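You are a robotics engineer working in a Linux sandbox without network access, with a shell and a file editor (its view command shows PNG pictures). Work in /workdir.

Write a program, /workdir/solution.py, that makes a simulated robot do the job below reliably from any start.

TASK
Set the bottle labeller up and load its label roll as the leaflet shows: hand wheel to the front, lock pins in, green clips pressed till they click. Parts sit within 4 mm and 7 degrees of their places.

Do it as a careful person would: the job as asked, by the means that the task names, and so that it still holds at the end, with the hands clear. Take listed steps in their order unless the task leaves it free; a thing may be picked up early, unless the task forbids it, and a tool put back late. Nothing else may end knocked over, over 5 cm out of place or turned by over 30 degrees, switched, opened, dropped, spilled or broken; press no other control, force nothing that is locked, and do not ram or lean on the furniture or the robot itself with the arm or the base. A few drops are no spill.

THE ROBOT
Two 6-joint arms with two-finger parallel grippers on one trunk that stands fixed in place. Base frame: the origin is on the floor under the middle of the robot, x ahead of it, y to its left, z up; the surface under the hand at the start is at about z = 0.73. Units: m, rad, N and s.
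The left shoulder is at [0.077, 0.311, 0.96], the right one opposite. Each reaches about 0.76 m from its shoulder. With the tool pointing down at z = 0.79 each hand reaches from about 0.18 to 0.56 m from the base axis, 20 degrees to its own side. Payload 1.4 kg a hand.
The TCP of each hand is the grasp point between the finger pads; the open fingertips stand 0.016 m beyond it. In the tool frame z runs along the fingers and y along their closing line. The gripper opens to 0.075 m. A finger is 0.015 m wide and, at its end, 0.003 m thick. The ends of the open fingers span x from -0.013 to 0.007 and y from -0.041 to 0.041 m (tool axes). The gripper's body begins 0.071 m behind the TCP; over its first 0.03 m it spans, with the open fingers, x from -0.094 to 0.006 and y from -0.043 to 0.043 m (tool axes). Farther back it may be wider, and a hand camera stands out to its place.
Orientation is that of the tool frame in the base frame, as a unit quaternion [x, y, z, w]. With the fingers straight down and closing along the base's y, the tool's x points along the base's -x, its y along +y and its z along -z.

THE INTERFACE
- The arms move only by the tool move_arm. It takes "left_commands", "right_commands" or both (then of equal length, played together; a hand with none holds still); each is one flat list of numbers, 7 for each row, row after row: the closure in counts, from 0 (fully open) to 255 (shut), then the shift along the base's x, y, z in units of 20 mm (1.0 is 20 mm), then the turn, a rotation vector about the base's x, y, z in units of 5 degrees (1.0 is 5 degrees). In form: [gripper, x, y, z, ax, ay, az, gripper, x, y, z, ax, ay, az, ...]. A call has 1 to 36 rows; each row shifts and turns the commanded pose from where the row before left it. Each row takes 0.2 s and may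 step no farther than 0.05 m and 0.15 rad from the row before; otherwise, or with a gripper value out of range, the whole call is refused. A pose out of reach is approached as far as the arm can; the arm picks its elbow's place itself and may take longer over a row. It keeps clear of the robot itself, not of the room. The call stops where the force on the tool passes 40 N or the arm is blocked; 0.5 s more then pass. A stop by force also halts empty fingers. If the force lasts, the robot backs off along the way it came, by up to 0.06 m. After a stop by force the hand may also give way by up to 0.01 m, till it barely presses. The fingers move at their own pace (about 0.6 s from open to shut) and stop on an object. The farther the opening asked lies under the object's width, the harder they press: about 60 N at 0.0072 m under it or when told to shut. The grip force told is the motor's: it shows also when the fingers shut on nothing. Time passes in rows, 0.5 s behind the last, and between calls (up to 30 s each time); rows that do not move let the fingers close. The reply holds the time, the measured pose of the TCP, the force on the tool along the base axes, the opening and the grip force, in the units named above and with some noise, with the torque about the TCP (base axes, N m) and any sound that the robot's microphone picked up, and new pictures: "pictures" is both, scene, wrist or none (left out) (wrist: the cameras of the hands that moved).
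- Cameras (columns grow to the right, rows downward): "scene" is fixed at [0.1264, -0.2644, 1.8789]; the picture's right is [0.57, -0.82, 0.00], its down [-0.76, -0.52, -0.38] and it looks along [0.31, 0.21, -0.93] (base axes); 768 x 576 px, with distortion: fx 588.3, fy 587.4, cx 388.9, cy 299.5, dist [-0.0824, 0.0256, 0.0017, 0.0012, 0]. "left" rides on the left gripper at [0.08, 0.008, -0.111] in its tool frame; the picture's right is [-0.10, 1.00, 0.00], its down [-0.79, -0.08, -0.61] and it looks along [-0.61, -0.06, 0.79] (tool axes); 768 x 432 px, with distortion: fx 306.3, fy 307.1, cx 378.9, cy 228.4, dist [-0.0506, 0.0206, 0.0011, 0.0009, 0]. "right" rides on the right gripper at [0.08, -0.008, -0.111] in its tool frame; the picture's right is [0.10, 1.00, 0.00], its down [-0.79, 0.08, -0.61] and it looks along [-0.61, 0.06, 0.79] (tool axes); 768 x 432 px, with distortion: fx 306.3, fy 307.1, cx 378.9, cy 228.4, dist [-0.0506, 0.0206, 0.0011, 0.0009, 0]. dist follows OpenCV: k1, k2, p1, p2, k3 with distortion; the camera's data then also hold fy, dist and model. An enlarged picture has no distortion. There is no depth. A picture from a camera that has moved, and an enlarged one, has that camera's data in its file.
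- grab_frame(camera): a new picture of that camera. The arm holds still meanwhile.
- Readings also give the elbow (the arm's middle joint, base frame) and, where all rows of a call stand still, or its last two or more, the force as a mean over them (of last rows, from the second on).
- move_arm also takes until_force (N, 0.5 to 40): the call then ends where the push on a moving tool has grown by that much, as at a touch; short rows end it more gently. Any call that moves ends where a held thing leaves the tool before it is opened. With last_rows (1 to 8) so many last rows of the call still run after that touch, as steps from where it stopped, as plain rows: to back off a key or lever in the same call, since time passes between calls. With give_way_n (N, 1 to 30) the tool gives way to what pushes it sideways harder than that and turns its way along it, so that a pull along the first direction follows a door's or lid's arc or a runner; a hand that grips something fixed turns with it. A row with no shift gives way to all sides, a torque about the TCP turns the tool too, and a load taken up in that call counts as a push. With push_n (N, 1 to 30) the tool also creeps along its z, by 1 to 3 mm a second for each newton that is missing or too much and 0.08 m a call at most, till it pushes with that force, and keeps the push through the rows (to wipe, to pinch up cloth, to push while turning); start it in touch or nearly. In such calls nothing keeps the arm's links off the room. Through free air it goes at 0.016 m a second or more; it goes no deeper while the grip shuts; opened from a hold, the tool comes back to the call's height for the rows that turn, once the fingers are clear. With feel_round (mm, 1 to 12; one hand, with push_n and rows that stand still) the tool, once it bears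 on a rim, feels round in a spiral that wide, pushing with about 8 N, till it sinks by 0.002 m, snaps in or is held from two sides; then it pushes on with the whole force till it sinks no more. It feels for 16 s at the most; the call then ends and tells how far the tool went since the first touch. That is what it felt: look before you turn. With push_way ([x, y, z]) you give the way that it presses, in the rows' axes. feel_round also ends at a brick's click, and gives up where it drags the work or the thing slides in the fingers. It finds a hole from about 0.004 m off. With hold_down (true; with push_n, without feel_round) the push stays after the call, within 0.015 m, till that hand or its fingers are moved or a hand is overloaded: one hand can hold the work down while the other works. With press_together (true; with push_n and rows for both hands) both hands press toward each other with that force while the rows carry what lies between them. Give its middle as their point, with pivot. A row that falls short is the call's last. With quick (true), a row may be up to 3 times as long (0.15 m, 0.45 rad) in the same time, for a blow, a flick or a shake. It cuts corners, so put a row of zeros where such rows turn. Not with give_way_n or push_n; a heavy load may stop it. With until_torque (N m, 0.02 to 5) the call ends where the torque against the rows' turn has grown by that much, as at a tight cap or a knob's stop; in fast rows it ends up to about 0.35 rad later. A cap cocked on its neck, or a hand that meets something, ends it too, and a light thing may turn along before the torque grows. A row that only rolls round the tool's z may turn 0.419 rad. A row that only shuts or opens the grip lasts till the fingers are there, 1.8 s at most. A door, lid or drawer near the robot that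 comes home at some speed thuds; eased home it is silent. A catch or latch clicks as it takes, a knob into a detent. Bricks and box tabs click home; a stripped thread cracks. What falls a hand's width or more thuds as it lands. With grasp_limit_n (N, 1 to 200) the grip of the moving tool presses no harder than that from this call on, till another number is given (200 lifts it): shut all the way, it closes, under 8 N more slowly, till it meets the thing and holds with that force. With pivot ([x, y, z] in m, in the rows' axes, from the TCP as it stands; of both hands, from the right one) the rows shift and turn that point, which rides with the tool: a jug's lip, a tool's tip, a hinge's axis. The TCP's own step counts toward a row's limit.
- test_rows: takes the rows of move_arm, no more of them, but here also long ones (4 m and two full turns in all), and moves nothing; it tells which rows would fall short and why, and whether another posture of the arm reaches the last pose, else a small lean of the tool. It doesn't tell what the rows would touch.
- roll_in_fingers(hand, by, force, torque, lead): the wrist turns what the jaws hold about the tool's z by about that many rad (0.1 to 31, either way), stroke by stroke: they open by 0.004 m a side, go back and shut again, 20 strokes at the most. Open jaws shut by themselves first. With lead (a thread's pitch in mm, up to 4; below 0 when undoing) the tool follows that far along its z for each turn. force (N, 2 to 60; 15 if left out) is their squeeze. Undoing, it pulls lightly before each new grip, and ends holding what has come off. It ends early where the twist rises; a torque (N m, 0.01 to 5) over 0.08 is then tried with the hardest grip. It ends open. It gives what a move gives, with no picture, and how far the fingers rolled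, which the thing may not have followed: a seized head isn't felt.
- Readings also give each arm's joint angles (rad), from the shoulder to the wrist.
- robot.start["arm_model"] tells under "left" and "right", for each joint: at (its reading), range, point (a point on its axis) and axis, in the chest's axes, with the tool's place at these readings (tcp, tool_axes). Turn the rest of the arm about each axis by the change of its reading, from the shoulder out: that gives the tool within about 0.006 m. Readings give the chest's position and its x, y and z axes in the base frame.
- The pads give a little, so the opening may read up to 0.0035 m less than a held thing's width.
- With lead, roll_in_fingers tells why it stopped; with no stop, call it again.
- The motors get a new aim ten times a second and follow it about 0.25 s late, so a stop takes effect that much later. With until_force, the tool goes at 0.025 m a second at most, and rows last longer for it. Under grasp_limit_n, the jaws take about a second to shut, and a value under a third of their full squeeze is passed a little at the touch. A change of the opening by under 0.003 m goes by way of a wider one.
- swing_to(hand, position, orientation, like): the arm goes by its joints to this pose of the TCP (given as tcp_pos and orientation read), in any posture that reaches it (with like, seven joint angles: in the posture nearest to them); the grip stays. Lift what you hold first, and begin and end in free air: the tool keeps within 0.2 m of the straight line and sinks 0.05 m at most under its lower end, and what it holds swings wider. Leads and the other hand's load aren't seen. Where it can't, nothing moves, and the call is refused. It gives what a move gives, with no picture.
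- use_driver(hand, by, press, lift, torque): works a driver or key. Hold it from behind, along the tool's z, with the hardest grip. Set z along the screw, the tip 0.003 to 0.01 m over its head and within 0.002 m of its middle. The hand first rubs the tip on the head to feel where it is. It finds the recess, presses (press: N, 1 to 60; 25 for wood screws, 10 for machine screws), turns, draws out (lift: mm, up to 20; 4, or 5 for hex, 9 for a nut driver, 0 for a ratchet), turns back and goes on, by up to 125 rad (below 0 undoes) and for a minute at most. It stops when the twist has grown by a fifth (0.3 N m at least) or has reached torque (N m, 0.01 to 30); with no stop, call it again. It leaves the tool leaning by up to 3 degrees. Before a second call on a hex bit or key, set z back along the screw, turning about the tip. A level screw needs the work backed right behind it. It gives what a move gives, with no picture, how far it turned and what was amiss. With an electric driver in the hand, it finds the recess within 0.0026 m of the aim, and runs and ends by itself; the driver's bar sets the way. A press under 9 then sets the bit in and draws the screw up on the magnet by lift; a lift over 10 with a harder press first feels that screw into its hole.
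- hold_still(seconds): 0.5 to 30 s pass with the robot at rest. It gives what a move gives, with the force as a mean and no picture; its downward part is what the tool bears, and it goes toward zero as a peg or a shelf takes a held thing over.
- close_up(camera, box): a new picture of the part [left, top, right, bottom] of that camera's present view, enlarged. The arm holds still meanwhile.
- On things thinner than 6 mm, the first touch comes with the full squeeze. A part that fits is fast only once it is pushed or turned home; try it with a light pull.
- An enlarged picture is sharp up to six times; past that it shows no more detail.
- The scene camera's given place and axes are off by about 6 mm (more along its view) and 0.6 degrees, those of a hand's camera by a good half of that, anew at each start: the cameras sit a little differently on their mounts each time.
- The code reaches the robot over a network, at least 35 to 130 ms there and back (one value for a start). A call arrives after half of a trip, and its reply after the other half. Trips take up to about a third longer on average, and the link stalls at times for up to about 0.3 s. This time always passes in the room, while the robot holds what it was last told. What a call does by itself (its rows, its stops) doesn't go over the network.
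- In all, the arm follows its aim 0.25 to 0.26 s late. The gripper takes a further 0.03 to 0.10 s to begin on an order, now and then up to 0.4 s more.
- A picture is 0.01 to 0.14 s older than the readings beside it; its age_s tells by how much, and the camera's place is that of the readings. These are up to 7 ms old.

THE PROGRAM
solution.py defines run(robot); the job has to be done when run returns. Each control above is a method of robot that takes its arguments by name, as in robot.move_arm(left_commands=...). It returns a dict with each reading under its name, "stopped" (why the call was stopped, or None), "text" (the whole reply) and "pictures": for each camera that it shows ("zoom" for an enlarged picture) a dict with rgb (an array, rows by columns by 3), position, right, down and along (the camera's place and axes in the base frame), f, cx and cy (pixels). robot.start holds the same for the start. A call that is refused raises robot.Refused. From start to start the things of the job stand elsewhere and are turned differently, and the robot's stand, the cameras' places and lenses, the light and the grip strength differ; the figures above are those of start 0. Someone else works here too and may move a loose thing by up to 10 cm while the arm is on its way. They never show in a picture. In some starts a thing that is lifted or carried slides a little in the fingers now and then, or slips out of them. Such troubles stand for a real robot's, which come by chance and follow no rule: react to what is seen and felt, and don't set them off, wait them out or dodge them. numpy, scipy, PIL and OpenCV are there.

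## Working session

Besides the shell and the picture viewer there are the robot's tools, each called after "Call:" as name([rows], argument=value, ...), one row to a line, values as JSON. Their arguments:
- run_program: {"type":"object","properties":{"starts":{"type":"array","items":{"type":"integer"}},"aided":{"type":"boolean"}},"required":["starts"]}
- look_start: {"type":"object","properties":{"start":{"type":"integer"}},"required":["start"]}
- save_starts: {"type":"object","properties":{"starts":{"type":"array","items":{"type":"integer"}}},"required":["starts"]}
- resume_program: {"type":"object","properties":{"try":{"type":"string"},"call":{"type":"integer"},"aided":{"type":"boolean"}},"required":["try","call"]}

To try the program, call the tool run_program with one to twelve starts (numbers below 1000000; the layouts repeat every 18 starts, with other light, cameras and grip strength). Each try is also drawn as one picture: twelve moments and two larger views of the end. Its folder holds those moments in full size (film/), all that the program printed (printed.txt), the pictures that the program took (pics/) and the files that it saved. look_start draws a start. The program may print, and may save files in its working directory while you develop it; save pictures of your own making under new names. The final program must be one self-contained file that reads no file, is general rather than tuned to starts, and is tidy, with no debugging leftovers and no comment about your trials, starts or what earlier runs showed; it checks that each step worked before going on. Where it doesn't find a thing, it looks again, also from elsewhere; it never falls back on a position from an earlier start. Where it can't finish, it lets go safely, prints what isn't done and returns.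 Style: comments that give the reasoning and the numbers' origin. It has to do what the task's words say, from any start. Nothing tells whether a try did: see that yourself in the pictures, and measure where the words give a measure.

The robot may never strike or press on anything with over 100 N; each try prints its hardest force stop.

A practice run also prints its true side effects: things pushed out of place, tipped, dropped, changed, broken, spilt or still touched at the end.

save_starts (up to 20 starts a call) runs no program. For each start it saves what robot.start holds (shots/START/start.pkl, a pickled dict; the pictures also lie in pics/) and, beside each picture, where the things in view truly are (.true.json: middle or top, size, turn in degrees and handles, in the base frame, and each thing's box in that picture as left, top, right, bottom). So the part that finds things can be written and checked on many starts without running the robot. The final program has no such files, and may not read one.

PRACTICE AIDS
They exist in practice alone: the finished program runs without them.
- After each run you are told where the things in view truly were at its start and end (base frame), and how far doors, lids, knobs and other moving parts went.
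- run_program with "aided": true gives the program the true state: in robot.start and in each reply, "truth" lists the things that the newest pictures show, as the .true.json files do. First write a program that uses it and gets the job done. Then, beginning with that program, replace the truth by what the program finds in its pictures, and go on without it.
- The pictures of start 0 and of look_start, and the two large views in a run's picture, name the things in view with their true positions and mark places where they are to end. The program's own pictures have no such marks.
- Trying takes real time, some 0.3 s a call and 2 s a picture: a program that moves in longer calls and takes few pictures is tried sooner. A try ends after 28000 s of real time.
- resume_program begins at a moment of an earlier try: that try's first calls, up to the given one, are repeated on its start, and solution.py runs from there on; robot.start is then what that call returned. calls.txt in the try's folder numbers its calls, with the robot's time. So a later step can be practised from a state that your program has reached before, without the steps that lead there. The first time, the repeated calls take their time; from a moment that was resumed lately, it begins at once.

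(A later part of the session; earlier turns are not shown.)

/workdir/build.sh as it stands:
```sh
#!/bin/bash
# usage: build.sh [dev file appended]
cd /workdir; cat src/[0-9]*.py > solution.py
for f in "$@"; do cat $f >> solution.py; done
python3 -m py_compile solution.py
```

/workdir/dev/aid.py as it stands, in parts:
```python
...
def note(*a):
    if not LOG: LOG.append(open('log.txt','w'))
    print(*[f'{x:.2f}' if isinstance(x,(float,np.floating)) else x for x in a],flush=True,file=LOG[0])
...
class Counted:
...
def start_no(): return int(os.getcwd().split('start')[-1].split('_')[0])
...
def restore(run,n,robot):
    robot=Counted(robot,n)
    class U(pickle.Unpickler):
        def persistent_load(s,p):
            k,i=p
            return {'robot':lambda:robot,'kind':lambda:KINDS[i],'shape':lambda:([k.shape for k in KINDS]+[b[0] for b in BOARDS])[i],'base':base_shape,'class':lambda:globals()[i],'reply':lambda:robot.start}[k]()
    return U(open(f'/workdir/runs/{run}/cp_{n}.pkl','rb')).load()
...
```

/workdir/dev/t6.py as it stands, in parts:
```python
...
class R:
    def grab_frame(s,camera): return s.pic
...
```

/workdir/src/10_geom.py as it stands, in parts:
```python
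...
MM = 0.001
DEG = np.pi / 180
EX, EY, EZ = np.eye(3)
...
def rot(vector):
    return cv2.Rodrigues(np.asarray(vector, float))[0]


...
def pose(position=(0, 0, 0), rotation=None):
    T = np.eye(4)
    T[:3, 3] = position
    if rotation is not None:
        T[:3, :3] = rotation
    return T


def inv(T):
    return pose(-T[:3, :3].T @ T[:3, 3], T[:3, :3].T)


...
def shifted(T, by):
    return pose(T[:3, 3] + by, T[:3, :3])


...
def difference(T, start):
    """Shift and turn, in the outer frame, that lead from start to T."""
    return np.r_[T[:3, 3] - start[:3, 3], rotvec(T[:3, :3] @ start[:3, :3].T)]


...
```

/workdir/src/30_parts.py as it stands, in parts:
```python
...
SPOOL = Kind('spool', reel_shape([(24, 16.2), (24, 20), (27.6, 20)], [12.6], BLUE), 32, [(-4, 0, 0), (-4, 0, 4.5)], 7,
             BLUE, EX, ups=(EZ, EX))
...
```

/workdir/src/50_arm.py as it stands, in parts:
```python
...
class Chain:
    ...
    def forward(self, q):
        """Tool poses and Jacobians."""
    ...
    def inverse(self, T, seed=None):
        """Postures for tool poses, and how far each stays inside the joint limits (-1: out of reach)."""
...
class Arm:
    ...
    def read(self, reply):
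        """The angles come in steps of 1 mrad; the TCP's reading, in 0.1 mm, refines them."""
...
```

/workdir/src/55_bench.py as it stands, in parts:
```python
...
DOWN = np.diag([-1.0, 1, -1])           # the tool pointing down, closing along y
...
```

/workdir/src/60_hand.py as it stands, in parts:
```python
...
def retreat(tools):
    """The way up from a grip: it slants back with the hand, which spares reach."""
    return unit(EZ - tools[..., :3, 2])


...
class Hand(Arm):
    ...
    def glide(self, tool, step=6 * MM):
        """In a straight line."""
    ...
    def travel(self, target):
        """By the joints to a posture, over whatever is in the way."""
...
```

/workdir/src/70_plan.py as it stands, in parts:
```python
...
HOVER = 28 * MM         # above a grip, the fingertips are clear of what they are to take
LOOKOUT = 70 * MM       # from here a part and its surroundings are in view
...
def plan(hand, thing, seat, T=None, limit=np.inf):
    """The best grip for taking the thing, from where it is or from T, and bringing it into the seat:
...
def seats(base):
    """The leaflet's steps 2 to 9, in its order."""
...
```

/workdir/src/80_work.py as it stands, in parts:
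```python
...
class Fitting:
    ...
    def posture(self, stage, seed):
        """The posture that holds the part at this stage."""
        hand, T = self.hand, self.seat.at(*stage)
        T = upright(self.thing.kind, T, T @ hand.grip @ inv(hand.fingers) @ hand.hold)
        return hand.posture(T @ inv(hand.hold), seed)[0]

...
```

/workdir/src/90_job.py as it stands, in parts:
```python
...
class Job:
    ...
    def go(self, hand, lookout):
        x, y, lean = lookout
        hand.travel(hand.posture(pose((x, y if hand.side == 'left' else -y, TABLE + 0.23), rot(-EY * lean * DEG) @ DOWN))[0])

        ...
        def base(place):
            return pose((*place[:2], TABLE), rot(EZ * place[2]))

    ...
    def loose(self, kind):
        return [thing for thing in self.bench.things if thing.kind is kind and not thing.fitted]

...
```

Call:
run_program(starts=[2,4,5,6,7,8,9,10,11,14,15,17], aided=true)

```text
start 2: the program ran to its end; ended at 1302 s after 1010 calls; force stops 0; side effects: none; picture: runs/025_start2/film.png
truly, at the start (base frame, m): yellow guide disc middle [0.387, 0.361, 0.772], turned -93.0 degrees; yellow guide disc middle [0.467, 0.357, 0.772], turned -93.0 degrees; label roll middle [0.424, 0.304, 0.766], turned -86.0 degrees; blue take-up spool middle [0.377, 0.05, 0.75], turned -58.0 degrees; red lock pin middle [0.578, 0.376, 0.77], turned -93.0 degrees; red lock pin middle [0.575, 0.321, 0.77], turned -93.0 degrees; side plate middle [0.539, -0.378, 0.765], turned -88.0 degrees; side plate middle [0.597, -0.376, 0.765], turned -88.0 degrees; orange drive roller middle [0.654, -0.415, 0.747], turned -2.0 degrees; black roller middle [0.452, -0.444, 0.752], turned 103.0 degrees; white peel plate middle [0.414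, -0.276, 0.756], turned -88.0 degrees; green axle clip middle [0.534, -0.275, 0.745], turned -88.0 degrees; green axle clip middle [0.592, -0.273, 0.745], turned -88.0 degrees; pink cleaning cloth middle [0.43, 0.573, 0.755]; reel board middle [0.489, 0.305, 0.748], turned -93.0 degrees; washing tray middle [0.52, 0.57, 0.742], turned -90.0 degrees
truly, at the end (base frame, m): yellow guide disc middle [0.544, 0.093, 0.814], turned -90.0 degrees; yellow guide disc middle [0.496, 0.093, 0.814], turned -90.0 degrees; label roll middle [0.52, 0.093, 0.814], turned -90.0 degrees; blue take-up spool middle [0.519, 0.01, 0.814], turned -90.0 degrees; red lock pin middle [0.484, 0.011, 0.831], turned -113.0 degrees; red lock pin middle [0.484, 0.093, 0.831], turned -101.0 degrees; side plate middle [0.576, -0.12, 0.767], turned -90.0 degrees; side plate middle [0.464, -0.12, 0.767], turned -90.0 degrees; orange drive roller middle [0.512, -0.148, 0.781], turned -90.0 degrees; black roller middle [0.521, -0.108, 0.781], turned 90.0 degrees; white peel plate middle [0.52, -0.075, 0.781], turned -90.0 degrees; green axle clip middle [0.464, -0.128, 0.797], turned -91.0 degrees; green axle clip middle [0.576, -0.128, 0.797], turned -90.0 degrees; roller board middle [0.478, -0.346, 0.74], turned -88.0 degrees; pink cleaning cloth middle [0.43, 0.573, 0.755]; reel board middle [0.489, 0.305, 0.748], turned -93.0 degrees
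front clip: the green clip lies so that no hand can take it

start 4: the program ran to its end; ended at 972 s after 753 calls; force stops 0; side effects: none; picture: runs/025_start4/film.png
truly, at the start (base frame, m): yellow guide disc middle [0.427, 0.367, 0.772], turned -88.0 degrees; yellow guide disc middle [0.507, 0.37, 0.772], turned -88.0 degrees; label roll middle [0.495, 0.259, 0.766], turned -50.0 degrees; blue take-up spool middle [0.331, 0.05, 0.75], turned -60.0 degrees; red lock pin middle [0.616, 0.4, 0.77], turned -88.0 degrees; red lock pin middle [0.618, 0.345, 0.77], turned -88.0 degrees; side plate middle [0.55, -0.38, 0.765], turned -90.0 degrees; side plate middle [0.608, -0.38, 0.765], turned -90.0 degrees; orange drive roller middle [0.46, -0.456, 0.752], turned -55.0 degrees; black roller middle [0.372, -0.34, 0.757], turned 90.0 degrees; white peel plate middle [0.43, -0.273, 0.756], turned -90.0 degrees; green axle clip middle [0.55, -0.277, 0.745], turned -90.0 degrees; green axle clip middle [0.608, -0.277, 0.745], turned -90.0 degrees; labeller base middle [0.52, -0.025, 0.782], turned -90.0 degrees; roller board middle [0.49, -0.345, 0.74], turned -90.0 degrees
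truly, at the end (base frame, m): yellow guide disc middle [0.544, 0.093, 0.814], turned -90.0 degrees; yellow guide disc middle [0.496, 0.093, 0.814], turned -90.0 degrees; label roll middle [0.52, 0.093, 0.814], turned -90.0 degrees; blue take-up spool middle [0.52, 0.01, 0.814], turned -90.0 degrees; red lock pin middle [0.484, 0.094, 0.831], turned -101.0 degrees; red lock pin middle [0.484, 0.011, 0.831], turned -101.0 degrees; side plate middle [0.576, -0.12, 0.767], turned -90.0 degrees; side plate middle [0.464, -0.12, 0.767], turned -90.0 degrees; orange drive roller middle [0.512, -0.148, 0.781], turned -90.0 degrees; black roller middle [0.52, -0.108, 0.781], turned 90.0 degrees; white peel plate middle [0.52, -0.075, 0.781], turned -90.0 degrees; green axle clip middle [0.576, -0.128, 0.797], turned -90.0 degrees; green axle clip middle [0.464, -0.128, 0.797], turned -91.0 degrees; pink cleaning cloth middle [0.43, 0.573, 0.755]; roller board middle [0.491, -0.345, 0.74], turned -90.0 degrees; reel board middle [0.534, 0.321, 0.748], turned -87.0 degrees
rear clip: the fingers missed the green clip

start 5: the program ran to its end; ended at 1185 s after 893 calls; force stops 0; side effects: none; picture: runs/025_start5/film.png
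truly, at the start (base frame, m): yellow guide disc middle [0.401, 0.285, 0.772], turned -95.0 degrees; yellow guide disc middle [0.481, 0.278, 0.772], turned -95.0 degrees; label roll middle [0.413, 0.178, 0.766], turned -95.0 degrees; blue take-up spool middle [0.613, 0.185, 0.758], turned 150.0 degrees; red lock pin middle [0.592, 0.295, 0.77], turned -95.0 degrees; red lock pin middle [0.588, 0.24, 0.77], turned -95.0 degrees; side plate middle [0.55, -0.48, 0.765], turned -90.0 degrees; side plate middle [0.608, -0.48, 0.765], turned -90.0 degrees; orange drive roller middle [0.382, -0.59, 0.75], turned -169.0 degrees; black roller middle [0.386, -0.229, 0.744], turned 18.0 degrees; white peel plate middle [0.43, -0.373, 0.756], turned -90.0 degrees; green axle clip middle [0.554, -0.354, 0.745], turned -107.0 degrees; green axle clip middle [0.608, -0.377, 0.745], turned -90.0 degrees; pink cleaning cloth middle [0.43, 0.473, 0.755]; washing tray middle [0.52, 0.47, 0.742], turned -90.0 degrees; reel board middle [0.502, 0.227, 0.748], turned -95.0 degrees
truly, at the end (base frame, m): yellow guide disc middle [0.544, -0.007, 0.814], turned -90.0 degrees; yellow guide disc middle [0.496, -0.007, 0.814], turned -90.0 degrees; label roll middle [0.52, -0.007, 0.814], turned -90.0 degrees; blue take-up spool middle [0.52, -0.09, 0.814], turned 90.0 degrees; red lock pin middle [0.484, -0.09, 0.831], turned -124.0 degrees; red lock pin middle [0.484, -0.007, 0.831], turned -77.0 degrees; side plate middle [0.576, -0.22, 0.767], turned -90.0 degrees; side plate middle [0.464, -0.22, 0.767], turned -90.0 degrees; orange drive roller middle [0.512, -0.248, 0.781], turned -90.0 degrees; black roller middle [0.52, -0.208, 0.781], turned 90.0 degrees; white peel plate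 middle [0.52, -0.175, 0.781], turned -90.0 degrees; green axle clip middle [0.576, -0.228, 0.797], turned -90.0 degrees; green axle clip middle [0.464, -0.228, 0.797], turned -91.0 degrees; pink cleaning cloth middle [0.43, 0.473, 0.755]; roller board middle [0.489, -0.445, 0.74], turned -90.0 degrees; washing tray middle [0.52, 0.47, 0.742], turned -90.0 degrees
rear clip: the green clip did not stay in its place
right lock pin: the lock pin did not stay in its place

start 6: the program ran to its end; ended at 1020 s after 790 calls; force stops 0; side effects: none; picture: runs/025_start6/film.png
truly, at the start (base frame, m): yellow guide disc middle [0.335, 0.445, 0.772], turned -90.0 degrees; yellow guide disc middle [0.415, 0.445, 0.772], turned -90.0 degrees; label roll middle [0.396, 0.377, 0.766], turned -177.0 degrees; blue take-up spool middle [0.644, 0.353, 0.75], turned -44.0 degrees; red lock pin middle [0.525, 0.47, 0.77], turned -90.0 degrees; red lock pin middle [0.525, 0.415, 0.77], turned -90.0 degrees; side plate middle [0.502, -0.28, 0.765], turned -87.0 degrees; side plate middle [0.56, -0.277, 0.765], turned -87.0 degrees; orange drive roller middle [0.45, -0.384, 0.751], turned 140.0 degrees; black roller middle [0.38, -0.242, 0.76], turned -87.0 degrees; white peel plate middle [0.377, -0.179, 0.756], turned -87.0 degrees; green axle clip middle [0.497, -0.177, 0.745], turned -87.0 degrees; green axle clip middle [0.555, -0.174, 0.745], turned -87.0 degrees; reel board middle [0.44, 0.395, 0.748], turned -90.0 degrees; pink cleaning cloth middle [0.38, 0.673, 0.755]; roller board middle [0.44, -0.248, 0.74], turned -87.0 degrees
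truly, at the end (base frame, m): yellow guide disc middle [0.494, 0.193, 0.814], turned -90.0 degrees; yellow guide disc middle [0.446, 0.193, 0.814], turned -90.0 degrees; label roll middle [0.47, 0.193, 0.814], turned 90.0 degrees; blue take-up spool middle [0.469, 0.11, 0.814], turned -90.0 degrees; red lock pin middle [0.434, 0.11, 0.831], turned -52.0 degrees; red lock pin middle [0.434, 0.193, 0.831], turned -51.0 degrees; side plate middle [0.526, -0.02, 0.767], turned -90.0 degrees; side plate middle [0.414, -0.02, 0.767], turned -90.0 degrees; orange drive roller middle [0.462, -0.048, 0.781], turned 90.0 degrees; black roller middle [0.47, -0.008, 0.781], turned -90.0 degrees; white peel plate middle [0.47, 0.025, 0.781], turned -90.0 degrees; green axle clip middle [0.526, -0.028, 0.797], turned -90.0 degrees; green axle clip middle [0.414, -0.028, 0.797], turned -90.0 degrees; reel board middle [0.44, 0.395, 0.748], turned -90.0 degrees; roller board middle [0.44, -0.247, 0.74], turned -87.0 degrees; pink cleaning cloth middle [0.38, 0.673, 0.755]

start 7: the program ran to its end; ended at 1059 s after 792 calls; force stops 0; side effects: none; picture: runs/025_start7/film.png
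truly, at the start (base frame, m): yellow guide disc middle [0.382, 0.361, 0.772], turned -94.0 degrees; yellow guide disc middle [0.462, 0.356, 0.772], turned -94.0 degrees; label roll middle [0.395, 0.255, 0.766], turned -94.0 degrees; blue take-up spool middle [0.515, 0.329, 0.758], turned -166.0 degrees; red lock pin middle [0.573, 0.374, 0.77], turned -94.0 degrees; red lock pin middle [0.57, 0.319, 0.77], turned -94.0 degrees; side plate middle [0.55, -0.38, 0.765], turned -90.0 degrees; side plate middle [0.608, -0.38, 0.765], turned -90.0 degrees; orange drive roller middle [0.41, -0.479, 0.751], turned -25.0 degrees; black roller middle [0.344, -0.177, 0.744], turned -33.0 degrees; white peel plate middle [0.43, -0.273, 0.756], turned -90.0 degrees; green axle clip middle [0.55, -0.277, 0.745], turned -90.0 degrees; green axle clip middle [0.608, -0.277, 0.745], turned -90.0 degrees; labeller base middle [0.52, -0.025, 0.782], turned -90.0 degrees; reel board middle [0.484, 0.305, 0.748], turned -94.0 degrees; roller board middle [0.49, -0.345, 0.74], turned -90.0 degrees
truly, at the end (base frame, m): yellow guide disc middle [0.544, 0.093, 0.814], turned -90.0 degrees; yellow guide disc middle [0.495, 0.093, 0.814], turned -90.0 degrees; label roll middle [0.52, 0.093, 0.814], turned -90.0 degrees; blue take-up spool middle [0.518, 0.01, 0.814], turned -90.0 degrees; red lock pin middle [0.484, 0.01, 0.831], turned -48.0 degrees; red lock pin middle [0.484, 0.094, 0.831], turned -44.0 degrees; side plate middle [0.576, -0.12, 0.767], turned -90.0 degrees; side plate middle [0.464, -0.12, 0.767], turned -90.0 degrees; orange drive roller middle [0.512, -0.148, 0.781], turned -90.0 degrees; black roller middle [0.52, -0.108, 0.781], turned -90.0 degrees; white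 peel plate middle [0.519, -0.076, 0.781], turned -90.0 degrees; green axle clip middle [0.576, -0.128, 0.797], turned -90.0 degrees; green axle clip middle [0.464, -0.128, 0.797], turned -90.0 degrees; pink cleaning cloth middle [0.43, 0.573, 0.755]; roller board middle [0.491, -0.345, 0.74], turned -90.0 degrees; reel board middle [0.483, 0.305, 0.748], turned -94.0 degrees

start 8: the program ran to its end; ended at 986 s after 725 calls; force stops 0; side effects: none; picture: runs/025_start8/film.png
truly, at the start (base frame, m): yellow guide disc middle [0.389, 0.404, 0.772], turned -90.0 degrees; yellow guide disc middle [0.469, 0.404, 0.772], turned -90.0 degrees; label roll middle [0.447, 0.305, 0.766], turned -97.0 degrees; blue take-up spool middle [0.339, 0.305, 0.754], turned 73.0 degrees; red lock pin middle [0.579, 0.43, 0.77], turned -90.0 degrees; red lock pin middle [0.58, 0.375, 0.77], turned -90.0 degrees; side plate middle [0.55, -0.33, 0.765], turned -90.0 degrees; side plate middle [0.608, -0.33, 0.765], turned -90.0 degrees; orange drive roller middle [0.428, -0.357, 0.76], turned -90.0 degrees; black roller middle [0.47, -0.445, 0.744], turned 66.0 degrees; white peel plate middle [0.43, -0.223, 0.756], turned -90.0 degrees; green axle clip middle [0.55, -0.227, 0.745], turned -90.0 degrees; green axle clip middle [0.608, -0.227, 0.745], turned -90.0 degrees; pink cleaning cloth middle [0.43, 0.623, 0.755]; reel board middle [0.495, 0.355, 0.748], turned -90.0 degrees; roller board middle [0.49, -0.295, 0.74], turned -90.0 degrees
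truly, at the end (base frame, m): yellow guide disc middle [0.544, 0.143, 0.814], turned -90.0 degrees; yellow guide disc middle [0.495, 0.143, 0.814], turned -90.0 degrees; label roll middle [0.52, 0.143, 0.814], turned -90.0 degrees; blue take-up spool middle [0.52, 0.06, 0.814], turned 90.0 degrees; red lock pin middle [0.484, 0.144, 0.831], turned -112.0 degrees; red lock pin middle [0.484, 0.06, 0.831], turned -126.0 degrees; side plate middle [0.576, -0.07, 0.767], turned -90.0 degrees; side plate middle [0.464, -0.07, 0.767], turned -90.0 degrees; orange drive roller middle [0.512, -0.098, 0.781], turned -90.0 degrees; black roller middle [0.52, -0.058, 0.781], turned 90.0 degrees; white peel plate middle [0.52, -0.025, 0.781], turned -90.0 degrees; green axle clip middle [0.576, -0.078, 0.797], turned -90.0 degrees; green axle clip middle [0.464, -0.078, 0.797], turned -91.0 degrees; reel board middle [0.495, 0.355, 0.748], turned -90.0 degrees; roller board middle [0.49, -0.295, 0.74], turned -90.0 degrees; pink cleaning cloth middle [0.43, 0.623, 0.755]

start 9: the program ran to its end; ended at 1728 s after 1354 calls; force stops 0; side effects: none; picture: runs/025_start9/film.png
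truly, at the start (base frame, m): yellow guide disc middle [0.385, 0.407, 0.772], turned -98.0 degrees; yellow guide disc middle [0.465, 0.395, 0.772], turned -98.0 degrees; label roll middle [0.437, 0.276, 0.766], turned 74.0 degrees; blue take-up spool middle [0.65, 0.424, 0.754], turned 95.0 degrees; red lock pin middle [0.577, 0.404, 0.77], turned -98.0 degrees; red lock pin middle [0.569, 0.349, 0.77], turned -98.0 degrees; side plate middle [0.549, -0.33, 0.765], turned -89.0 degrees; side plate middle [0.607, -0.329, 0.765], turned -89.0 degrees; orange drive roller middle [0.488, -0.449, 0.75], turned 165.0 degrees; black roller middle [0.375, -0.113, 0.744], turned 92.0 degrees; white peel plate middle [0.427, -0.225, 0.756], turned -89.0 degrees; green axle clip middle [0.548, -0.227, 0.745], turned -89.0 degrees; green axle clip middle [0.591, -0.197, 0.745], turned -77.0 degrees; labeller base middle [0.52, 0.025, 0.782], turned -90.0 degrees; reel board middle [0.482, 0.342, 0.748], turned -98.0 degrees; roller board middle [0.489, -0.296, 0.74], turned -89.0 degrees
truly, at the end (base frame, m): yellow guide disc middle [0.544, 0.143, 0.814], turned -90.0 degrees; yellow guide disc middle [0.496, 0.143, 0.814], turned -90.0 degrees; label roll middle [0.52, 0.143, 0.814], turned 90.0 degrees; blue take-up spool middle [0.52, 0.06, 0.814], turned 90.0 degrees; red lock pin middle [0.484, 0.06, 0.831], turned -77.0 degrees; red lock pin middle [0.484, 0.143, 0.831], turned -52.0 degrees; side plate middle [0.576, -0.07, 0.767], turned -90.0 degrees; side plate middle [0.464, -0.07, 0.767], turned -90.0 degrees; orange drive roller middle [0.513, -0.098, 0.781], turned -90.0 degrees; black roller middle [0.52, -0.058, 0.781], turned 90.0 degrees; white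 peel plate middle [0.52, -0.025, 0.781], turned -90.0 degrees; green axle clip middle [0.576, -0.078, 0.797], turned -90.0 degrees; green axle clip middle [0.464, -0.078, 0.797], turned -90.0 degrees; reel board middle [0.481, 0.342, 0.748], turned -98.0 degrees; roller board middle [0.49, -0.295, 0.74], turned -89.0 degrees; pink cleaning cloth middle [0.43, 0.623, 0.755]
peel plate: the peel plate does not go in

start 10: the program ran to its end; ended at 1271 s after 894 calls; force stops 0; side effects: none; picture: runs/025_start10/film.png
truly, at the start (base frame, m): yellow guide disc middle [0.397, 0.367, 0.772], turned -93.0 degrees; yellow guide disc middle [0.477, 0.362, 0.772], turned -93.0 degrees; label roll middle [0.411, 0.261, 0.766], turned -93.0 degrees; blue take-up spool middle [0.351, 0.264, 0.758], turned -6.0 degrees; red lock pin middle [0.588, 0.38, 0.77], turned -93.0 degrees; red lock pin middle [0.585, 0.325, 0.77], turned -93.0 degrees; side plate middle [0.548, -0.378, 0.765], turned -88.0 degrees; side plate middle [0.606, -0.376, 0.765], turned -88.0 degrees; orange drive roller middle [0.358, -0.443, 0.752], turned -138.0 degrees; black roller middle [0.374, -0.115, 0.744], turned 15.0 degrees; white peel plate middle [0.423, -0.276, 0.756], turned -88.0 degrees; green axle clip middle [0.537, -0.264, 0.745], turned -134.0 degrees; green axle clip middle [0.601, -0.273, 0.745], turned -88.0 degrees; labeller base middle [0.52, -0.025, 0.782], turned -90.0 degrees; reel board middle [0.499, 0.311, 0.748], turned -93.0 degrees; roller board middle [0.486, -0.346, 0.74], turned -88.0 degrees
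truly, at the end (base frame, m): yellow guide disc middle [0.544, 0.093, 0.814], turned -90.0 degrees; yellow guide disc middle [0.496, 0.093, 0.814], turned -90.0 degrees; label roll middle [0.52, 0.093, 0.814], turned -90.0 degrees; blue take-up spool middle [0.519, 0.01, 0.814], turned -90.0 degrees; red lock pin middle [0.484, 0.01, 0.831], turned -138.0 degrees; red lock pin middle [0.484, 0.093, 0.831], turned -138.0 degrees; side plate middle [0.576, -0.12, 0.767], turned -90.0 degrees; side plate middle [0.464, -0.12, 0.767], turned -90.0 degrees; orange drive roller middle [0.512, -0.148, 0.781], turned -90.0 degrees; black roller middle [0.52, -0.109, 0.781], turned -90.0 degrees; white peel plate middle [0.519, -0.075, 0.781], turned -90.0 degrees; green axle clip middle [0.576, -0.128, 0.797], turned -90.0 degrees; green axle clip middle [0.464, -0.128, 0.797], turned -90.0 degrees; pink cleaning cloth middle [0.43, 0.573, 0.755]; roller board middle [0.486, -0.346, 0.74], turned -88.0 degrees; reel board middle [0.499, 0.31, 0.748], turned -93.0 degrees
orange roller: the orange roller slipped out of the fingers
front clip: the green clip lies so that no hand can take it

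start 11: the program ran to its end; ended at 1099 s after 822 calls; force stops 0; side effects: none; picture: runs/025_start11/film.png
truly, at the start (base frame, m): yellow guide disc middle [0.386, 0.367, 0.772], turned -88.0 degrees; yellow guide disc middle [0.466, 0.369, 0.772], turned -88.0 degrees; label roll middle [0.468, 0.256, 0.766], turned 88.0 degrees; blue take-up spool middle [0.37, 0.083, 0.75], turned 93.0 degrees; red lock pin middle [0.575, 0.397, 0.77], turned -88.0 degrees; red lock pin middle [0.576, 0.342, 0.77], turned -88.0 degrees; side plate middle [0.55, -0.38, 0.765], turned -90.0 degrees; side plate middle [0.608, -0.38, 0.765], turned -90.0 degrees; orange drive roller middle [0.345, -0.406, 0.752], turned 0.0 degrees; black roller middle [0.516, -0.498, 0.744], turned 96.0 degrees; white peel plate middle [0.43, -0.273, 0.756], turned -90.0 degrees; green axle clip middle [0.539, -0.262, 0.745], turned -127.0 degrees; green axle clip middle [0.608, -0.277, 0.745], turned -90.0 degrees; pink cleaning cloth middle [0.43, 0.573, 0.755]; reel board middle [0.492, 0.319, 0.748], turned -88.0 degrees; roller board middle [0.49, -0.345, 0.74], turned -90.0 degrees
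truly, at the end (base frame, m): yellow guide disc middle [0.544, 0.093, 0.814], turned -90.0 degrees; yellow guide disc middle [0.496, 0.093, 0.814], turned -90.0 degrees; label roll middle [0.52, 0.093, 0.814], turned 90.0 degrees; blue take-up spool middle [0.519, 0.01, 0.814], turned 90.0 degrees; red lock pin middle [0.484, 0.093, 0.831], turned -136.0 degrees; red lock pin middle [0.484, 0.01, 0.831], turned -126.0 degrees; side plate middle [0.576, -0.12, 0.767], turned -90.0 degrees; side plate middle [0.464, -0.12, 0.767], turned -90.0 degrees; orange drive roller middle [0.513, -0.148, 0.781], turned -90.0 degrees; black roller middle [0.52, -0.109, 0.781], turned 90.0 degrees; white peel plate middle [0.52, -0.075, 0.781], turned -90.0 degrees; green axle clip middle [0.464, -0.128, 0.797], turned -89.0 degrees; green axle clip middle [0.576, -0.128, 0.797], turned -90.0 degrees; pink cleaning cloth middle [0.43, 0.573, 0.755]; roller board middle [0.49, -0.345, 0.74], turned -90.0 degrees; reel board middle [0.492, 0.319, 0.748], turned -89.0 degrees

start 14: the program ran to its end; ended at 948 s after 679 calls; force stops 0; side effects: none; picture: runs/025_start14/film.png
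truly, at the start (base frame, m): yellow guide disc middle [0.352, 0.443, 0.772], turned -88.0 degrees; yellow guide disc middle [0.432, 0.445, 0.772], turned -88.0 degrees; label roll middle [0.428, 0.364, 0.766], turned -28.0 degrees; blue take-up spool middle [0.309, 0.193, 0.75], turned 71.0 degrees; red lock pin middle [0.541, 0.474, 0.77], turned -88.0 degrees; red lock pin middle [0.543, 0.419, 0.77], turned -88.0 degrees; side plate middle [0.498, -0.281, 0.765], turned -90.0 degrees; side plate middle [0.556, -0.282, 0.765], turned -90.0 degrees; orange drive roller middle [0.378, -0.37, 0.751], turned -18.0 degrees; black roller middle [0.378, -0.238, 0.76], turned -90.0 degrees; white peel plate middle [0.378, -0.174, 0.756], turned -90.0 degrees; green axle clip middle [0.498, -0.178, 0.745], turned -90.0 degrees; green axle clip middle [0.556, -0.179, 0.745], turned -90.0 degrees; reel board middle [0.459, 0.396, 0.748], turned -88.0 degrees; pink cleaning cloth middle [0.38, 0.673, 0.755]; washing tray middle [0.47, 0.67, 0.742], turned -90.0 degrees
truly, at the end (base frame, m): yellow guide disc middle [0.494, 0.193, 0.814], turned -90.0 degrees; yellow guide disc middle [0.432, 0.445, 0.773], turned -88.0 degrees; label roll middle [0.47, 0.193, 0.814], turned -90.0 degrees; blue take-up spool middle [0.309, 0.193, 0.75], turned 71.0 degrees; red lock pin middle [0.541, 0.474, 0.77], turned -88.0 degrees; red lock pin middle [0.543, 0.419, 0.77], turned -88.0 degrees; side plate middle [0.526, -0.02, 0.767], turned -90.0 degrees; side plate middle [0.414, -0.02, 0.767], turned -90.0 degrees; orange drive roller middle [0.462, -0.048, 0.781], turned -91.0 degrees; black roller middle [0.47, -0.008, 0.781], turned -90.0 degrees; white peel plate middle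 [0.47, 0.025, 0.781], turned -91.0 degrees; green axle clip middle [0.526, -0.028, 0.797], turned -90.0 degrees; green axle clip middle [0.414, -0.028, 0.797], turned -90.0 degrees; labeller base middle [0.47, 0.075, 0.782], turned -90.0 degrees; reel board middle [0.459, 0.396, 0.748], turned -88.0 degrees; roller board middle [0.438, -0.246, 0.74], turned -90.0 degrees
spool: the fingers missed the spool
spool: the spool is not where it was
spool: the spool was not found
spool: the spool was not found
spool: the spool was not found
spool: the spool was not found
spool: the spool was not found
spool: the spool was not found
Not done: spool, outer disc, left lock pin, right lock pin.

start 15: the program ran to its end; ended at 940 s after 755 calls; force stops 0; side effects: none; picture: runs/025_start15/film.png
truly, at the start (base frame, m): yellow guide disc middle [0.4, 0.302, 0.772], turned -89.0 degrees; yellow guide disc middle [0.48, 0.303, 0.772], turned -89.0 degrees; label roll middle [0.482, 0.219, 0.766], turned 138.0 degrees; blue take-up spool middle [0.377, 0.055, 0.75], turned 6.0 degrees; red lock pin middle [0.59, 0.329, 0.77], turned -89.0 degrees; red lock pin middle [0.591, 0.274, 0.77], turned -89.0 degrees; side plate middle [0.554, -0.427, 0.765], turned -86.0 degrees; side plate middle [0.611, -0.424, 0.765], turned -86.0 degrees; orange drive roller middle [0.434, -0.462, 0.76], turned -86.0 degrees; black roller middle [0.401, -0.531, 0.744], turned -91.0 degrees; white peel plate middle [0.427, -0.329, 0.756], turned -86.0 degrees; green axle clip middle [0.552, -0.311, 0.745], turned 50.0 degrees; green axle clip middle [0.605, -0.321, 0.745], turned -86.0 degrees; pink cleaning cloth middle [0.43, 0.523, 0.755]; roller board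 middle [0.491, -0.396, 0.74], turned -86.0 degrees; reel board middle [0.506, 0.253, 0.748], turned -89.0 degrees
truly, at the end (base frame, m): yellow guide disc middle [0.544, 0.043, 0.814], turned -90.0 degrees; yellow guide disc middle [0.495, 0.043, 0.814], turned -90.0 degrees; label roll middle [0.52, 0.043, 0.814], turned 90.0 degrees; blue take-up spool middle [0.52, -0.04, 0.814], turned 90.0 degrees; red lock pin middle [0.484, 0.043, 0.831], turned -66.0 degrees; red lock pin middle [0.483, -0.04, 0.831], turned -69.0 degrees; side plate middle [0.576, -0.17, 0.767], turned -90.0 degrees; side plate middle [0.464, -0.17, 0.767], turned -90.0 degrees; orange drive roller middle [0.512, -0.198, 0.781], turned -91.0 degrees; black roller middle [0.519, -0.158, 0.781], turned -91.0 degrees; white peel plate middle [0.519, -0.125, 0.781], turned -90.0 degrees; green axle clip middle [0.464, -0.178, 0.797], turned 90.0 degrees; green axle clip middle [0.576, -0.178, 0.797], turned -90.0 degrees; pink cleaning cloth middle [0.43, 0.523, 0.755]; roller board middle [0.491, -0.396, 0.74], turned -86.0 degrees; reel board middle [0.506, 0.253, 0.748], turned -89.0 degrees

start 17: the program ran to its end; ended at 1275 s after 738 calls; force stops 0; side effects: none; picture: runs/025_start17/film.png
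truly, at the start (base frame, m): yellow guide disc middle [0.384, 0.225, 0.772], turned -92.0 degrees; yellow guide disc middle [0.464, 0.222, 0.772], turned -92.0 degrees; label roll middle [0.434, 0.119, 0.766], turned 97.0 degrees; blue take-up spool middle [0.557, 0.323, 0.75], turned 82.0 degrees; red lock pin middle [0.575, 0.243, 0.77], turned -92.0 degrees; red lock pin middle [0.573, 0.188, 0.77], turned -92.0 degrees; side plate middle [0.573, -0.482, 0.765], turned -86.0 degrees; side plate middle [0.63, -0.478, 0.765], turned -86.0 degrees; orange drive roller middle [0.411, -0.596, 0.751], turned -44.0 degrees; black roller middle [0.45, -0.447, 0.76], turned -86.0 degrees; white peel plate middle [0.445, -0.383, 0.756], turned -86.0 degrees; green axle clip middle [0.584, -0.374, 0.745], turned -107.0 degrees; green axle clip middle [0.623, -0.375, 0.745], turned -86.0 degrees; pink cleaning cloth middle [0.43, 0.473, 0.755]; washing tray middle [0.52, 0.47, 0.742], turned -90.0 degrees; roller board middle [0.51, -0.451, 0.74], turned -86.0 degrees
truly, at the end (base frame, m): yellow guide disc middle [0.54, -0.007, 0.814], turned -90.0 degrees; yellow guide disc middle [0.464, 0.222, 0.772], turned -92.0 degrees; label roll middle [0.379, -0.006, 0.75], turned 90.0 degrees; blue take-up spool middle [0.557, 0.323, 0.75], turned 82.0 degrees; red lock pin middle [0.575, 0.243, 0.77], turned -92.0 degrees; red lock pin middle [0.573, 0.188, 0.77], turned -92.0 degrees; side plate middle [0.576, -0.22, 0.767], turned -90.0 degrees; side plate middle [0.464, -0.22, 0.767], turned -90.0 degrees; orange drive roller middle [0.512, -0.248, 0.781], turned -90.0 degrees; black roller middle [0.52, -0.208, 0.781], turned -91.0 degrees; white peel plate middle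 [0.52, -0.175, 0.781], turned -90.0 degrees; green axle clip middle [0.576, -0.228, 0.797], turned -90.0 degrees; green axle clip middle [0.464, -0.228, 0.797], turned -90.0 degrees; pink cleaning cloth middle [0.43, 0.473, 0.755]; roller board middle [0.509, -0.451, 0.74], turned -86.0 degrees; washing tray middle [0.52, 0.47, 0.742], turned -90.0 degrees
label roll: the label roll slipped out of the fingers
label roll: the label roll was not found
label roll: the label roll lies so that no hand can take it
label roll: the label roll lies so that no hand can take it
label roll: the label roll lies so that no hand can take it
label roll: the label roll was not found
label roll: the label roll lies so that no hand can take it
label roll: the label roll was not found
Not done: label roll, spool, outer disc, left lock pin, right lock pin.
```

```bash
cd /workdir
f(){ grep -v -E "^(bearings|  snap|fingers|   truth|locate)" runs/025_start$1/log.txt | grep -B$3 -A$4 -m1 "$2" | sed -e 's/  */ /g; s/\[ /[/g' | cut -c1-150; echo; }; f 10 "MISHAP orange" 9 14; f 17 "MISHAP label" 9 14; f 14 "MISHAP spool" 12 8;  tail -4 runs/025_start4/log.txt | cut -c1-100; python3 -c "
import pstats; pstats.Stats('runs/025_start4/prof.out').sort_stats('cumtime').print_stats(30)" | tail -32 | cut -c1-100 | awk '{print $1,$2,$4,$6}' | column -c 200
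```

```text
route orange roller 0.67 right orange roller
plan 0.67 25.00
sight orange roller 0.82 725 score 0.79 seen 0.95 tint 0.78 0.00 [360. -449.5 751.3] [-0.5 -1.7 1.9 -0.4 -0.3 0.3]
plan 0.19 25.00
sight orange roller 0.85 822 score 0.79 seen 1.00 tint 0.76 0.00 [358.8 -448.2 753. ] [-1.4 1.3 1.7 0.2 0.1 -0.3]
close in True [1.1 -1.5 1.5 0.1 0. -0. ]
close in True [0.8 -1. 0.2 0.3 0.2 0.1]
gap 27.40 53.80
STOPPED stopped in row 8 (right hand): the held thing left the tool; the commanded pose is now the measured one
MISHAP orange roller the orange roller slipped out of the fingers
== checkpoint m_orange_roller call 243 t 376.10 cpu 118 19:46:29
sight orange roller 0.80 564 score 0.83 seen 1.00 tint 0.77 0.01 [358.5 -456.2 749.1] [0.8 -0. -0.5 0.2 0.2 -0.3]
FOUND orange roller [358.5 -456.2 749.1] TRUE
route orange roller 0.81 right orange roller
plan 0.81 25.00
sight orange roller 0.84 715 score 0.80 seen 0.90 tint 0.83 0.00 [353. -455.4 751. ] [-5.5 0.7 1.9 -0.5 -0.4 -0.3]
plan 0.26 25.00
sight orange roller 0.81 809 score 0.76 seen 1.00 tint 0.77 0.00 [351.1 -453.1 753.6] [-2. 2.3 2.6 0.3 0.3 -0.2]
close in True [-0. 0.5 -0.1 0. -0.1 0.1]
close in True [-0.1 0.3 0.3 0.1 -0.1 -0.2]
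gap 27.20 54.20
held 0.84 707 [-0.4 0.2 0.2 -0. 0.1 -0. ]
== checkpoint t_orange_roller call 262 t 405.70 cpu 127 19:47:06
held 0.79 676 [-0.2 -0.1 0.1 -0. 0.1 -0. ]

plan 0.02 30.00
sight label roll 0.95 746 score 0.85 seen 0.98 tint 0.01 0.53 [436.5 125.4 766.5] [-0.7 -0. 0.8 -0.1 0.5 -0. ]
close in True [0.4 0.6 0.1 -0.1 -0.5 0.4]
close in True [0.8 0.4 -0.8 -0.1 -0.5 0.2]
gap 55.60 55.10
held 0.98 778 [-0.2 -0.1 -0.1 0. 0.1 0.1]
== checkpoint t_label_roll call 503 t 694.80 cpu 160 19:53:17
STOPPED stopped in row 17 (left hand): the held thing left the tool; the commanded pose is now the measured one
HEARD 'thud'
MISHAP label roll the label roll slipped out of the fingers
== checkpoint m_label_roll call 504 t 700.50 cpu 160 19:53:22
sight label roll 0.51 73 score 0.70 seen 0.33 tint 0.88 0.00 [553.5 -78.9 772.8] [1.9 -1.3 1. -0. -0. 0.2]
sight label roll 0.82 302 score 0.83 seen 0.80 tint 0.95 0.00 [500.7 -268.3 769.6] [-0.1 0.5 0. 0.5 0. -0.3]
sight label roll 0.61 328 score 0.78 seen 0.96 tint 0.38 0.03 [732.2 -660.1 760.5] [0.6 1.6 -0.8 1.1 0.5 5.9]
sight label roll 0.52 316 score 0.76 seen 0.91 tint 0.29 0.03 [735.2 -659.3 764.7] [2.7 -1.5 3.4 3. -1. -4.4]
sight label roll 0.83 298 score 0.84 seen 0.99 tint 0.25 0.05 [737.3 -653.7 759.9] [2.6 -2. -1.8 0.1 -0. 0.3]
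sight label roll 0.40 307 score 0.73 seen 1.00 tint 0.27 0.02 [738.7 -655.5 759. ] [4. 2.6 -1.1 -1.9 1. 5.8]
sight label roll 0.81 301 score 0.80 seen 1.00 tint 0.26 0.03 [738.9 -653.9 759. ] [2. -1.6 -1.6 -2.9 0.3 2. ]
MISHAP label roll the label roll was not found
== checkpoint m_label_roll call 546 t 778.20 cpu 179 19:55:05
sight label roll 0.82 355 score 0.79 seen 0.88 tint 0.84 0.00 [451.9 -268.8 769. ] [0.2 0.7 0.1 -0.1 0. 0.3]
sight label roll 0.61 315 score 0.73 seen 0.91 tint 0.31 0.02 [735.6 -661. 757.8] [3.5 -2.7 -3.2 -0.5 0.2 1.8]
sight label roll 0.87 164 score 0.75 seen 0.90 tint 0.29 0.02 [746.1 -672.2 759. ] [11.3 -8. 0. -3.7 1.4 -1.7]
sight label roll 0.86 117 score 0.84 seen 0.72 tint 0.33 0.01 [729.5 -663.4 764.8] [1.4 -0.8 1.4 -0.9 0.2 1.2]

seen [-0.4 -0. -0.6 0. 0.1 0.1]
sight label roll 0.99 476 score 0.88 seen 0.54 tint 0.05 0.35 [469.5 193.5 814.5] [-0.2 -0.1 -0.7 -0. -0.7 0. ]
FINAL label roll [-0.2 -0.1 -0.7 -0. -0.7 0. ]
== checkpoint p_label_roll call 487 t 668.40 cpu 156 19:53:08
route spool 0.04 left spool
plan 0.04 25.00
sight spool 0.96 778 score 0.98 seen 1.00 tint 1.00 0.03 [310. 194.3 748. ] [-0.3 -1.1 -0.3 0. 0.1 -0. ]
plan 0.04 25.00
sight spool 0.93 803 score 0.97 seen 1.00 tint 1.00 0.01 [309.8 194.3 748.7] [0.1 -0.2 0.3 0.1 0.4 0.1]
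close in False [-43.7 16.5 31.8 2.7 6.7 -2. ]
close in False [-85.3 37.7 56.1 6.4 13.4 -1.5]
gap 0.00 41.60
MISHAP spool the fingers missed the spool
== checkpoint m_spool call 509 t 697.40 cpu 160 19:53:36
route spool 0.02 left spool
plan 0.02 30.00
sight spool 0.37 475 score 0.41 seen 1.00 tint 0.94 0.05 [327.5 187.5 753.1] [17.7 -6.7 4.4 7.9 22.6 0.5]
MISHAP spool the spool is not where it was
== checkpoint m_spool call 513 t 700.10 cpu 163 19:53:45
MISHAP spool the spool was not found
== checkpoint m_spool call 541 t 743.50 cpu 170 19:54:30

sight lock pin 0.95 166 score 1.27 seen 0.65 tint 0.99 0.00 [483.    7.  831.2] [-0.8  0.5 -0.3  0.2
  snap 114
FINAL right lock pin [-0.8  0.5 -0.3  0.2 -1.5  0. ]
== checkpoint p_right_lock_pin call 752 t 963.60 cpu 217 19:59:42bash: column: command not found
```

```bash
cd /workdir; sed -n '490,512p' runs/025_start14/calls.txt | cut -c1-260; python3 -c "
import pstats; pstats.Stats('runs/025_start4/prof.out').sort_stats('cumtime').print_stats(30)" | tail -32 | cut -c1-100 | awk '{printf "%s %s %s %s | ", $1,$2,$4,$6}' | sed 's/solution.py:[0-9]*//g'; ls runs/025_start14/s0[89]*
```

```text
490 673.8 s close_up
491 676.7 s move_arm
492 676.9 s grab_frame
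493 677.0 s close_up
494 679.7 s move_arm
495 680.7 s move_arm
496 681.8 s move_arm
497 682.8 s move_arm
498 683.8 s move_arm
499 684.8 s move_arm
500 685.6 s move_arm
501 687.9 s move_arm
502 689.2 s move_arm
503 690.0 s move_arm
504 691.0 s move_arm
505 692.0 s move_arm
506 693.0 s move_arm
507 693.9 s move_arm
508 695.7 s move_arm
509 697.4 s move_arm
510 698.2 s move_arm
511 700.1 s move_arm
512 700.2 s grab_frame
1 0.000 216.179 (run) | 1 0.000 216.174 (run) | 15 0.000 215.841 (attempt) | 1 0.000 163.970 (assemble) | 14 0.000 163.586 (<lambda>) | 14 0.011 163.586 (fill) | 13 0.020 86.899 (run) | 449 0.868 82.220 (search) | 221 0.010 81.728 (fit) | 9423 15.420 81.327 (scores) | 5901 0.289 74.853 (rate) | 14 0.055 68.975 (take) | 43 0.004 63.033 (sight) | 6518 3.759 61.873 (__init__) | 58 0.007 54.062 (look) | 1 0.002 52.009 (survey) | 75223/58123 0.197 47.148 {built-in | 26 0.000 46.828 (<genexpr>) | 13 0.001 46.828 (attempt) | 18 0.188 44.279 (seek) | 2996 0.127 44.135 (_marks) | 372 0.663 42.486 (refine) | 106 0.011 37.387 (bearings) | 13036 1.294 35.623 (clear_of) | 1 0.003 34.460 (search) | 45948 15.642 33.303 (hides) | 8 0.002 32.266 (locate) | 71 0.014 32.034 (find_held) | 13 0.029 30.900 (line_up) | 29359 20.001 26.186 (project) |     |     | ls: cannot access 'runs/025_start14/s0[89]*': No such file or directory
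```

```bash
cd /workdir; cat > dev/e6.py <<'E'
@guarded
def run(robot):
    j=restore('025_start14',487,robot); h=j.hands[1]; R=h.robot
    fresh=Job(R); h.read(robot.start); h.aim=h.q.copy(); h.sag*=0
    seat=seats(j.bench.base.T)[9]; th=j.loose(SPOOL)[0]
    c,T,G=plan(h,th,seat); tool=T@G@inv(h.fingers); note(tool*1000, h.posture(tool)[0]*1000)
    h.travel(h.posture(shifted(tool,LOOKOUT*retreat(tool)))[0]); note(h.reply['text'])
    def test(T):
        d=difference(T,h.chain.forward(h.aim)[0])/np.repeat([20*MM,5*DEG],3)
        return R.test_rows(left_commands=[0,*d])
    r=test(h.chain.forward(h.posture(tool)[0])[0]); note({k:v for k,v in r.items() if k!='pictures'})
    h.travel(h.posture(shifted(tool,HOVER*retreat(tool)))[0]); note(h.reply['text']); note((h.q-h.aim)*1000)
    h.glide(tool); note(h.reply['text']); note((h.q-h.aim)*1000)
    R.grab_frame(camera='scene')
E
./build.sh dev/aid.py dev/e6.py
```

```text
(no output)
```

Call:
run_program(starts=[14], aided=true)

```text
start 14: the program ran to its end; ended at 7 s after 5 calls; force stops 0; side effects: none; picture: runs/026_start14/film.png
truly, at the start (base frame, m): yellow guide disc middle [0.352, 0.443, 0.772], turned -88.0 degrees; yellow guide disc middle [0.432, 0.445, 0.772], turned -88.0 degrees; label roll middle [0.428, 0.364, 0.766], turned -28.0 degrees; blue take-up spool middle [0.309, 0.193, 0.75], turned 71.0 degrees; red lock pin middle [0.541, 0.474, 0.77], turned -88.0 degrees; red lock pin middle [0.543, 0.419, 0.77], turned -88.0 degrees; side plate middle [0.498, -0.281, 0.765], turned -90.0 degrees; side plate middle [0.556, -0.282, 0.765], turned -90.0 degrees; orange drive roller middle [0.378, -0.37, 0.751], turned -18.0 degrees; black roller middle [0.378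, -0.238, 0.76], turned -90.0 degrees; white peel plate middle [0.378, -0.174, 0.756], turned -90.0 degrees; green axle clip middle [0.498, -0.178, 0.745], turned -90.0 degrees; green axle clip middle [0.556, -0.179, 0.745], turned -90.0 degrees; reel board middle [0.459, 0.396, 0.748], turned -88.0 degrees; pink cleaning cloth middle [0.38, 0.673, 0.755]; washing tray middle [0.47, 0.67, 0.742], turned -90.0 degrees
truly, at the end (base frame, m): yellow guide disc middle [0.352, 0.443, 0.772], turned -88.0 degrees; yellow guide disc middle [0.432, 0.445, 0.772], turned -88.0 degrees; label roll middle [0.428, 0.364, 0.766], turned -28.0 degrees; blue take-up spool middle [0.309, 0.193, 0.75], turned 71.0 degrees; red lock pin middle [0.541, 0.474, 0.77], turned -88.0 degrees; red lock pin middle [0.543, 0.419, 0.77], turned -88.0 degrees; side plate middle [0.498, -0.281, 0.765], turned -90.0 degrees; side plate middle [0.556, -0.282, 0.765], turned -90.0 degrees; orange drive roller middle [0.378, -0.37, 0.751], turned -18.0 degrees; black roller middle [0.378, -0.238, 0.76], turned -90.0 degrees; white peel plate middle [0.378, -0.174, 0.756], turned -90.0 degrees; green axle clip middle [0.498, -0.178, 0.745], turned -90.0 degrees; green axle clip middle [0.556, -0.179, 0.745], turned -90.0 degrees; labeller base middle [0.47, 0.075, 0.782], turned -90.0 degrees; reel board middle [0.459, 0.396, 0.748], turned -88.0 degrees; roller board middle [0.438, -0.246, 0.74], turned -90.0 degrees
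```

```bash
cd /workdir; cat runs/026_start14/log.txt | cut -c1-600 | grep -v "^right"
```

```text
[[-849.3  330.2  411.8  305.2]
 [ 299.3  943.9 -139.5  193.6]
 [-434.8    4.8 -900.5  749.8]
 [   0.     0.     0.  1000. ]] [ 424.6  258.1 2669.4 -242.5 1611.9   63.2]
t: 4.6
left_tcp_pos: [0.2871, 0.1999, 0.823]
left_orientation: [0.177, 0.959, -0.035, 0.217]
left_force: [1.1, 0.8, 0.6]
left_mean force: [1.28, 0.44, 0.77]
left_moment: [0.01, 0.06, -0.01]
left_finger_gap: 0.0623
left_gripper_force: 0.0
left_joint angles: [0.429, -0.101, 0.0, 2.618, 0.183, 1.606, 0.054]
left_elbow: [0.0562, 0.3016, 1.2239]
left joints allow a turn about the tool's z of: [1.92, -2.094]
chest position: [0.0, 0.0001, 0.9598]
chest axes: [[1.0, 0.0, 0.0], [0.0, 1.0, 0.0], [0.0, 0.0, 1.0]]
{'stopped': None, 'text': "left hand would fall short: row 1 (row 1: the arm would meet the robot's body; short by 0.044 m and 0.0 rad; another posture of the arm reaches the last pose)", 'left hand would fall short': "row 1 (row 1: the arm would meet the robot's body; short by 0.044 m and 0.0 rad; another posture of the arm reaches the last pose)", 'truth': [{'name': 'yellow guide disc', 'centre': [0.352, 0.443, 0.772], 'size': [0.068, 0.008, 0.068], 'yaw': -88.0, 'tilt': 0, 'foot_top_z': [0.738, 0.806]}, {'name': 'yellow guide disc', 'centre': [0.432, 0.445, 0.772], 'size': [0.068, 0.008, 0.
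t: 6.0
left_tcp_pos: [0.2906, 0.1981, 0.8008]
left_orientation: [0.173, 0.961, -0.035, 0.215]
left_force: [0.8, 0.5, 2.5]
left_moment: [0.0, 0.12, -0.11]
left_finger_gap: 0.0623
left_gripper_force: 0.1
left_joint angles: [0.431, 0.002, 0.0, 2.642, 0.059, 1.611, 0.066]
left_elbow: [0.0808, 0.2908, 1.2236]
left hand out of reach, approached as far as the arm can: row 3 (row 3: the arm would meet the robot's body; short by 0.021 m and 0.017 rad)
left joints allow a turn about the tool's z of: [2.269, 0.0]
chest position: [0.0, 0.0001, 0.9598]
chest axes: [[1.0, 0.0, 0.0], [0.0, 1.0, 0.0], [0.0, 0.0, 1.0]]
[  -1.6 -100.1  -28.6  153.9   -0.    -6.6]
t: 7.2
left_tcp_pos: [0.2902, 0.1999, 0.8005]
left_orientation: [0.17, 0.962, -0.034, 0.213]
left_force: [1.2, -0.4, 0.8]
left_moment: [-0.08, -0.08, -0.04]
left_finger_gap: 0.0623
left_gripper_force: 0.1
left_joint angles: [0.424, 0.002, 0.0, 2.642, 0.063, 1.611, 0.066]
left_elbow: [0.0808, 0.2908, 1.2236]
left hand out of reach, approached as far as the arm can: row 3 (row 3: the arm would meet the robot's body; short by 0.005 m and 0.0 rad)
left joints allow a turn about the tool's z of: [1.745, 0.0]
chest position: [0.0, 0.0001, 0.9598]
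chest axes: [[1.0, 0.0, 0.0], [0.0, 1.0, 0.0], [0.0, 0.0, 1.0]]
[  -3.7 -268.4  -38.7  329.4   -1.2   -4.6]
```

```bash
cd /workdir; cat > dev/e6.py <<'E'
@guarded
def run(robot):
    j=Job(Counted(robot)); R=j.hands[0].robot; s=start_no()
    for h in j.hands: j.go(h,j.LOOKOUTS[0])
    h=j.hands[s%2]; sg=1 if h.side=='left' else -1
    h.travel(h.posture(pose((.4,.2*sg,.9),rot(-EY*10*DEG)@DOWN))[0])
    rng=np.random.default_rng(s); out=[]
    while len(out)<500:
        p=np.array([rng.uniform(.24,.46),sg*rng.uniform(-.2,.55),rng.choice([rng.uniform(.74,.8),rng.uniform(.8,1.)])])
        T=pose(p,rot(EZ*rng.uniform(-130,130)*DEG)@rot(-EY*rng.uniform(-10,58)*DEG)@rot(EX*rng.normal()*8*DEG)@DOWN)
        q,room=h.chain.inverse(T)
        if room<.05 or (q[2]<2.1 and sg*p[1]>.1 and rng.random()<.8): continue
        P=h.chain.forward(np.linspace(h.aim,q,7))[0]
        rows=[[0,*difference(b,a)/np.repeat([20*MM,5*DEG],3)] for a,b in zip(P,P[1:])]
        try: r=R.test_rows(**{h.side+'_commands':np.ravel(rows).tolist()})
        except robot.Refused as e: note(e); continue
        out.append((q,T,r['text']))
    pickle.dump((h.side,h.chain.point,h.chain.axis,h.chain.at,out),open('log.pkl','wb'))
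E
./build.sh dev/aid.py dev/e6.py
```

```text
(no output)
```

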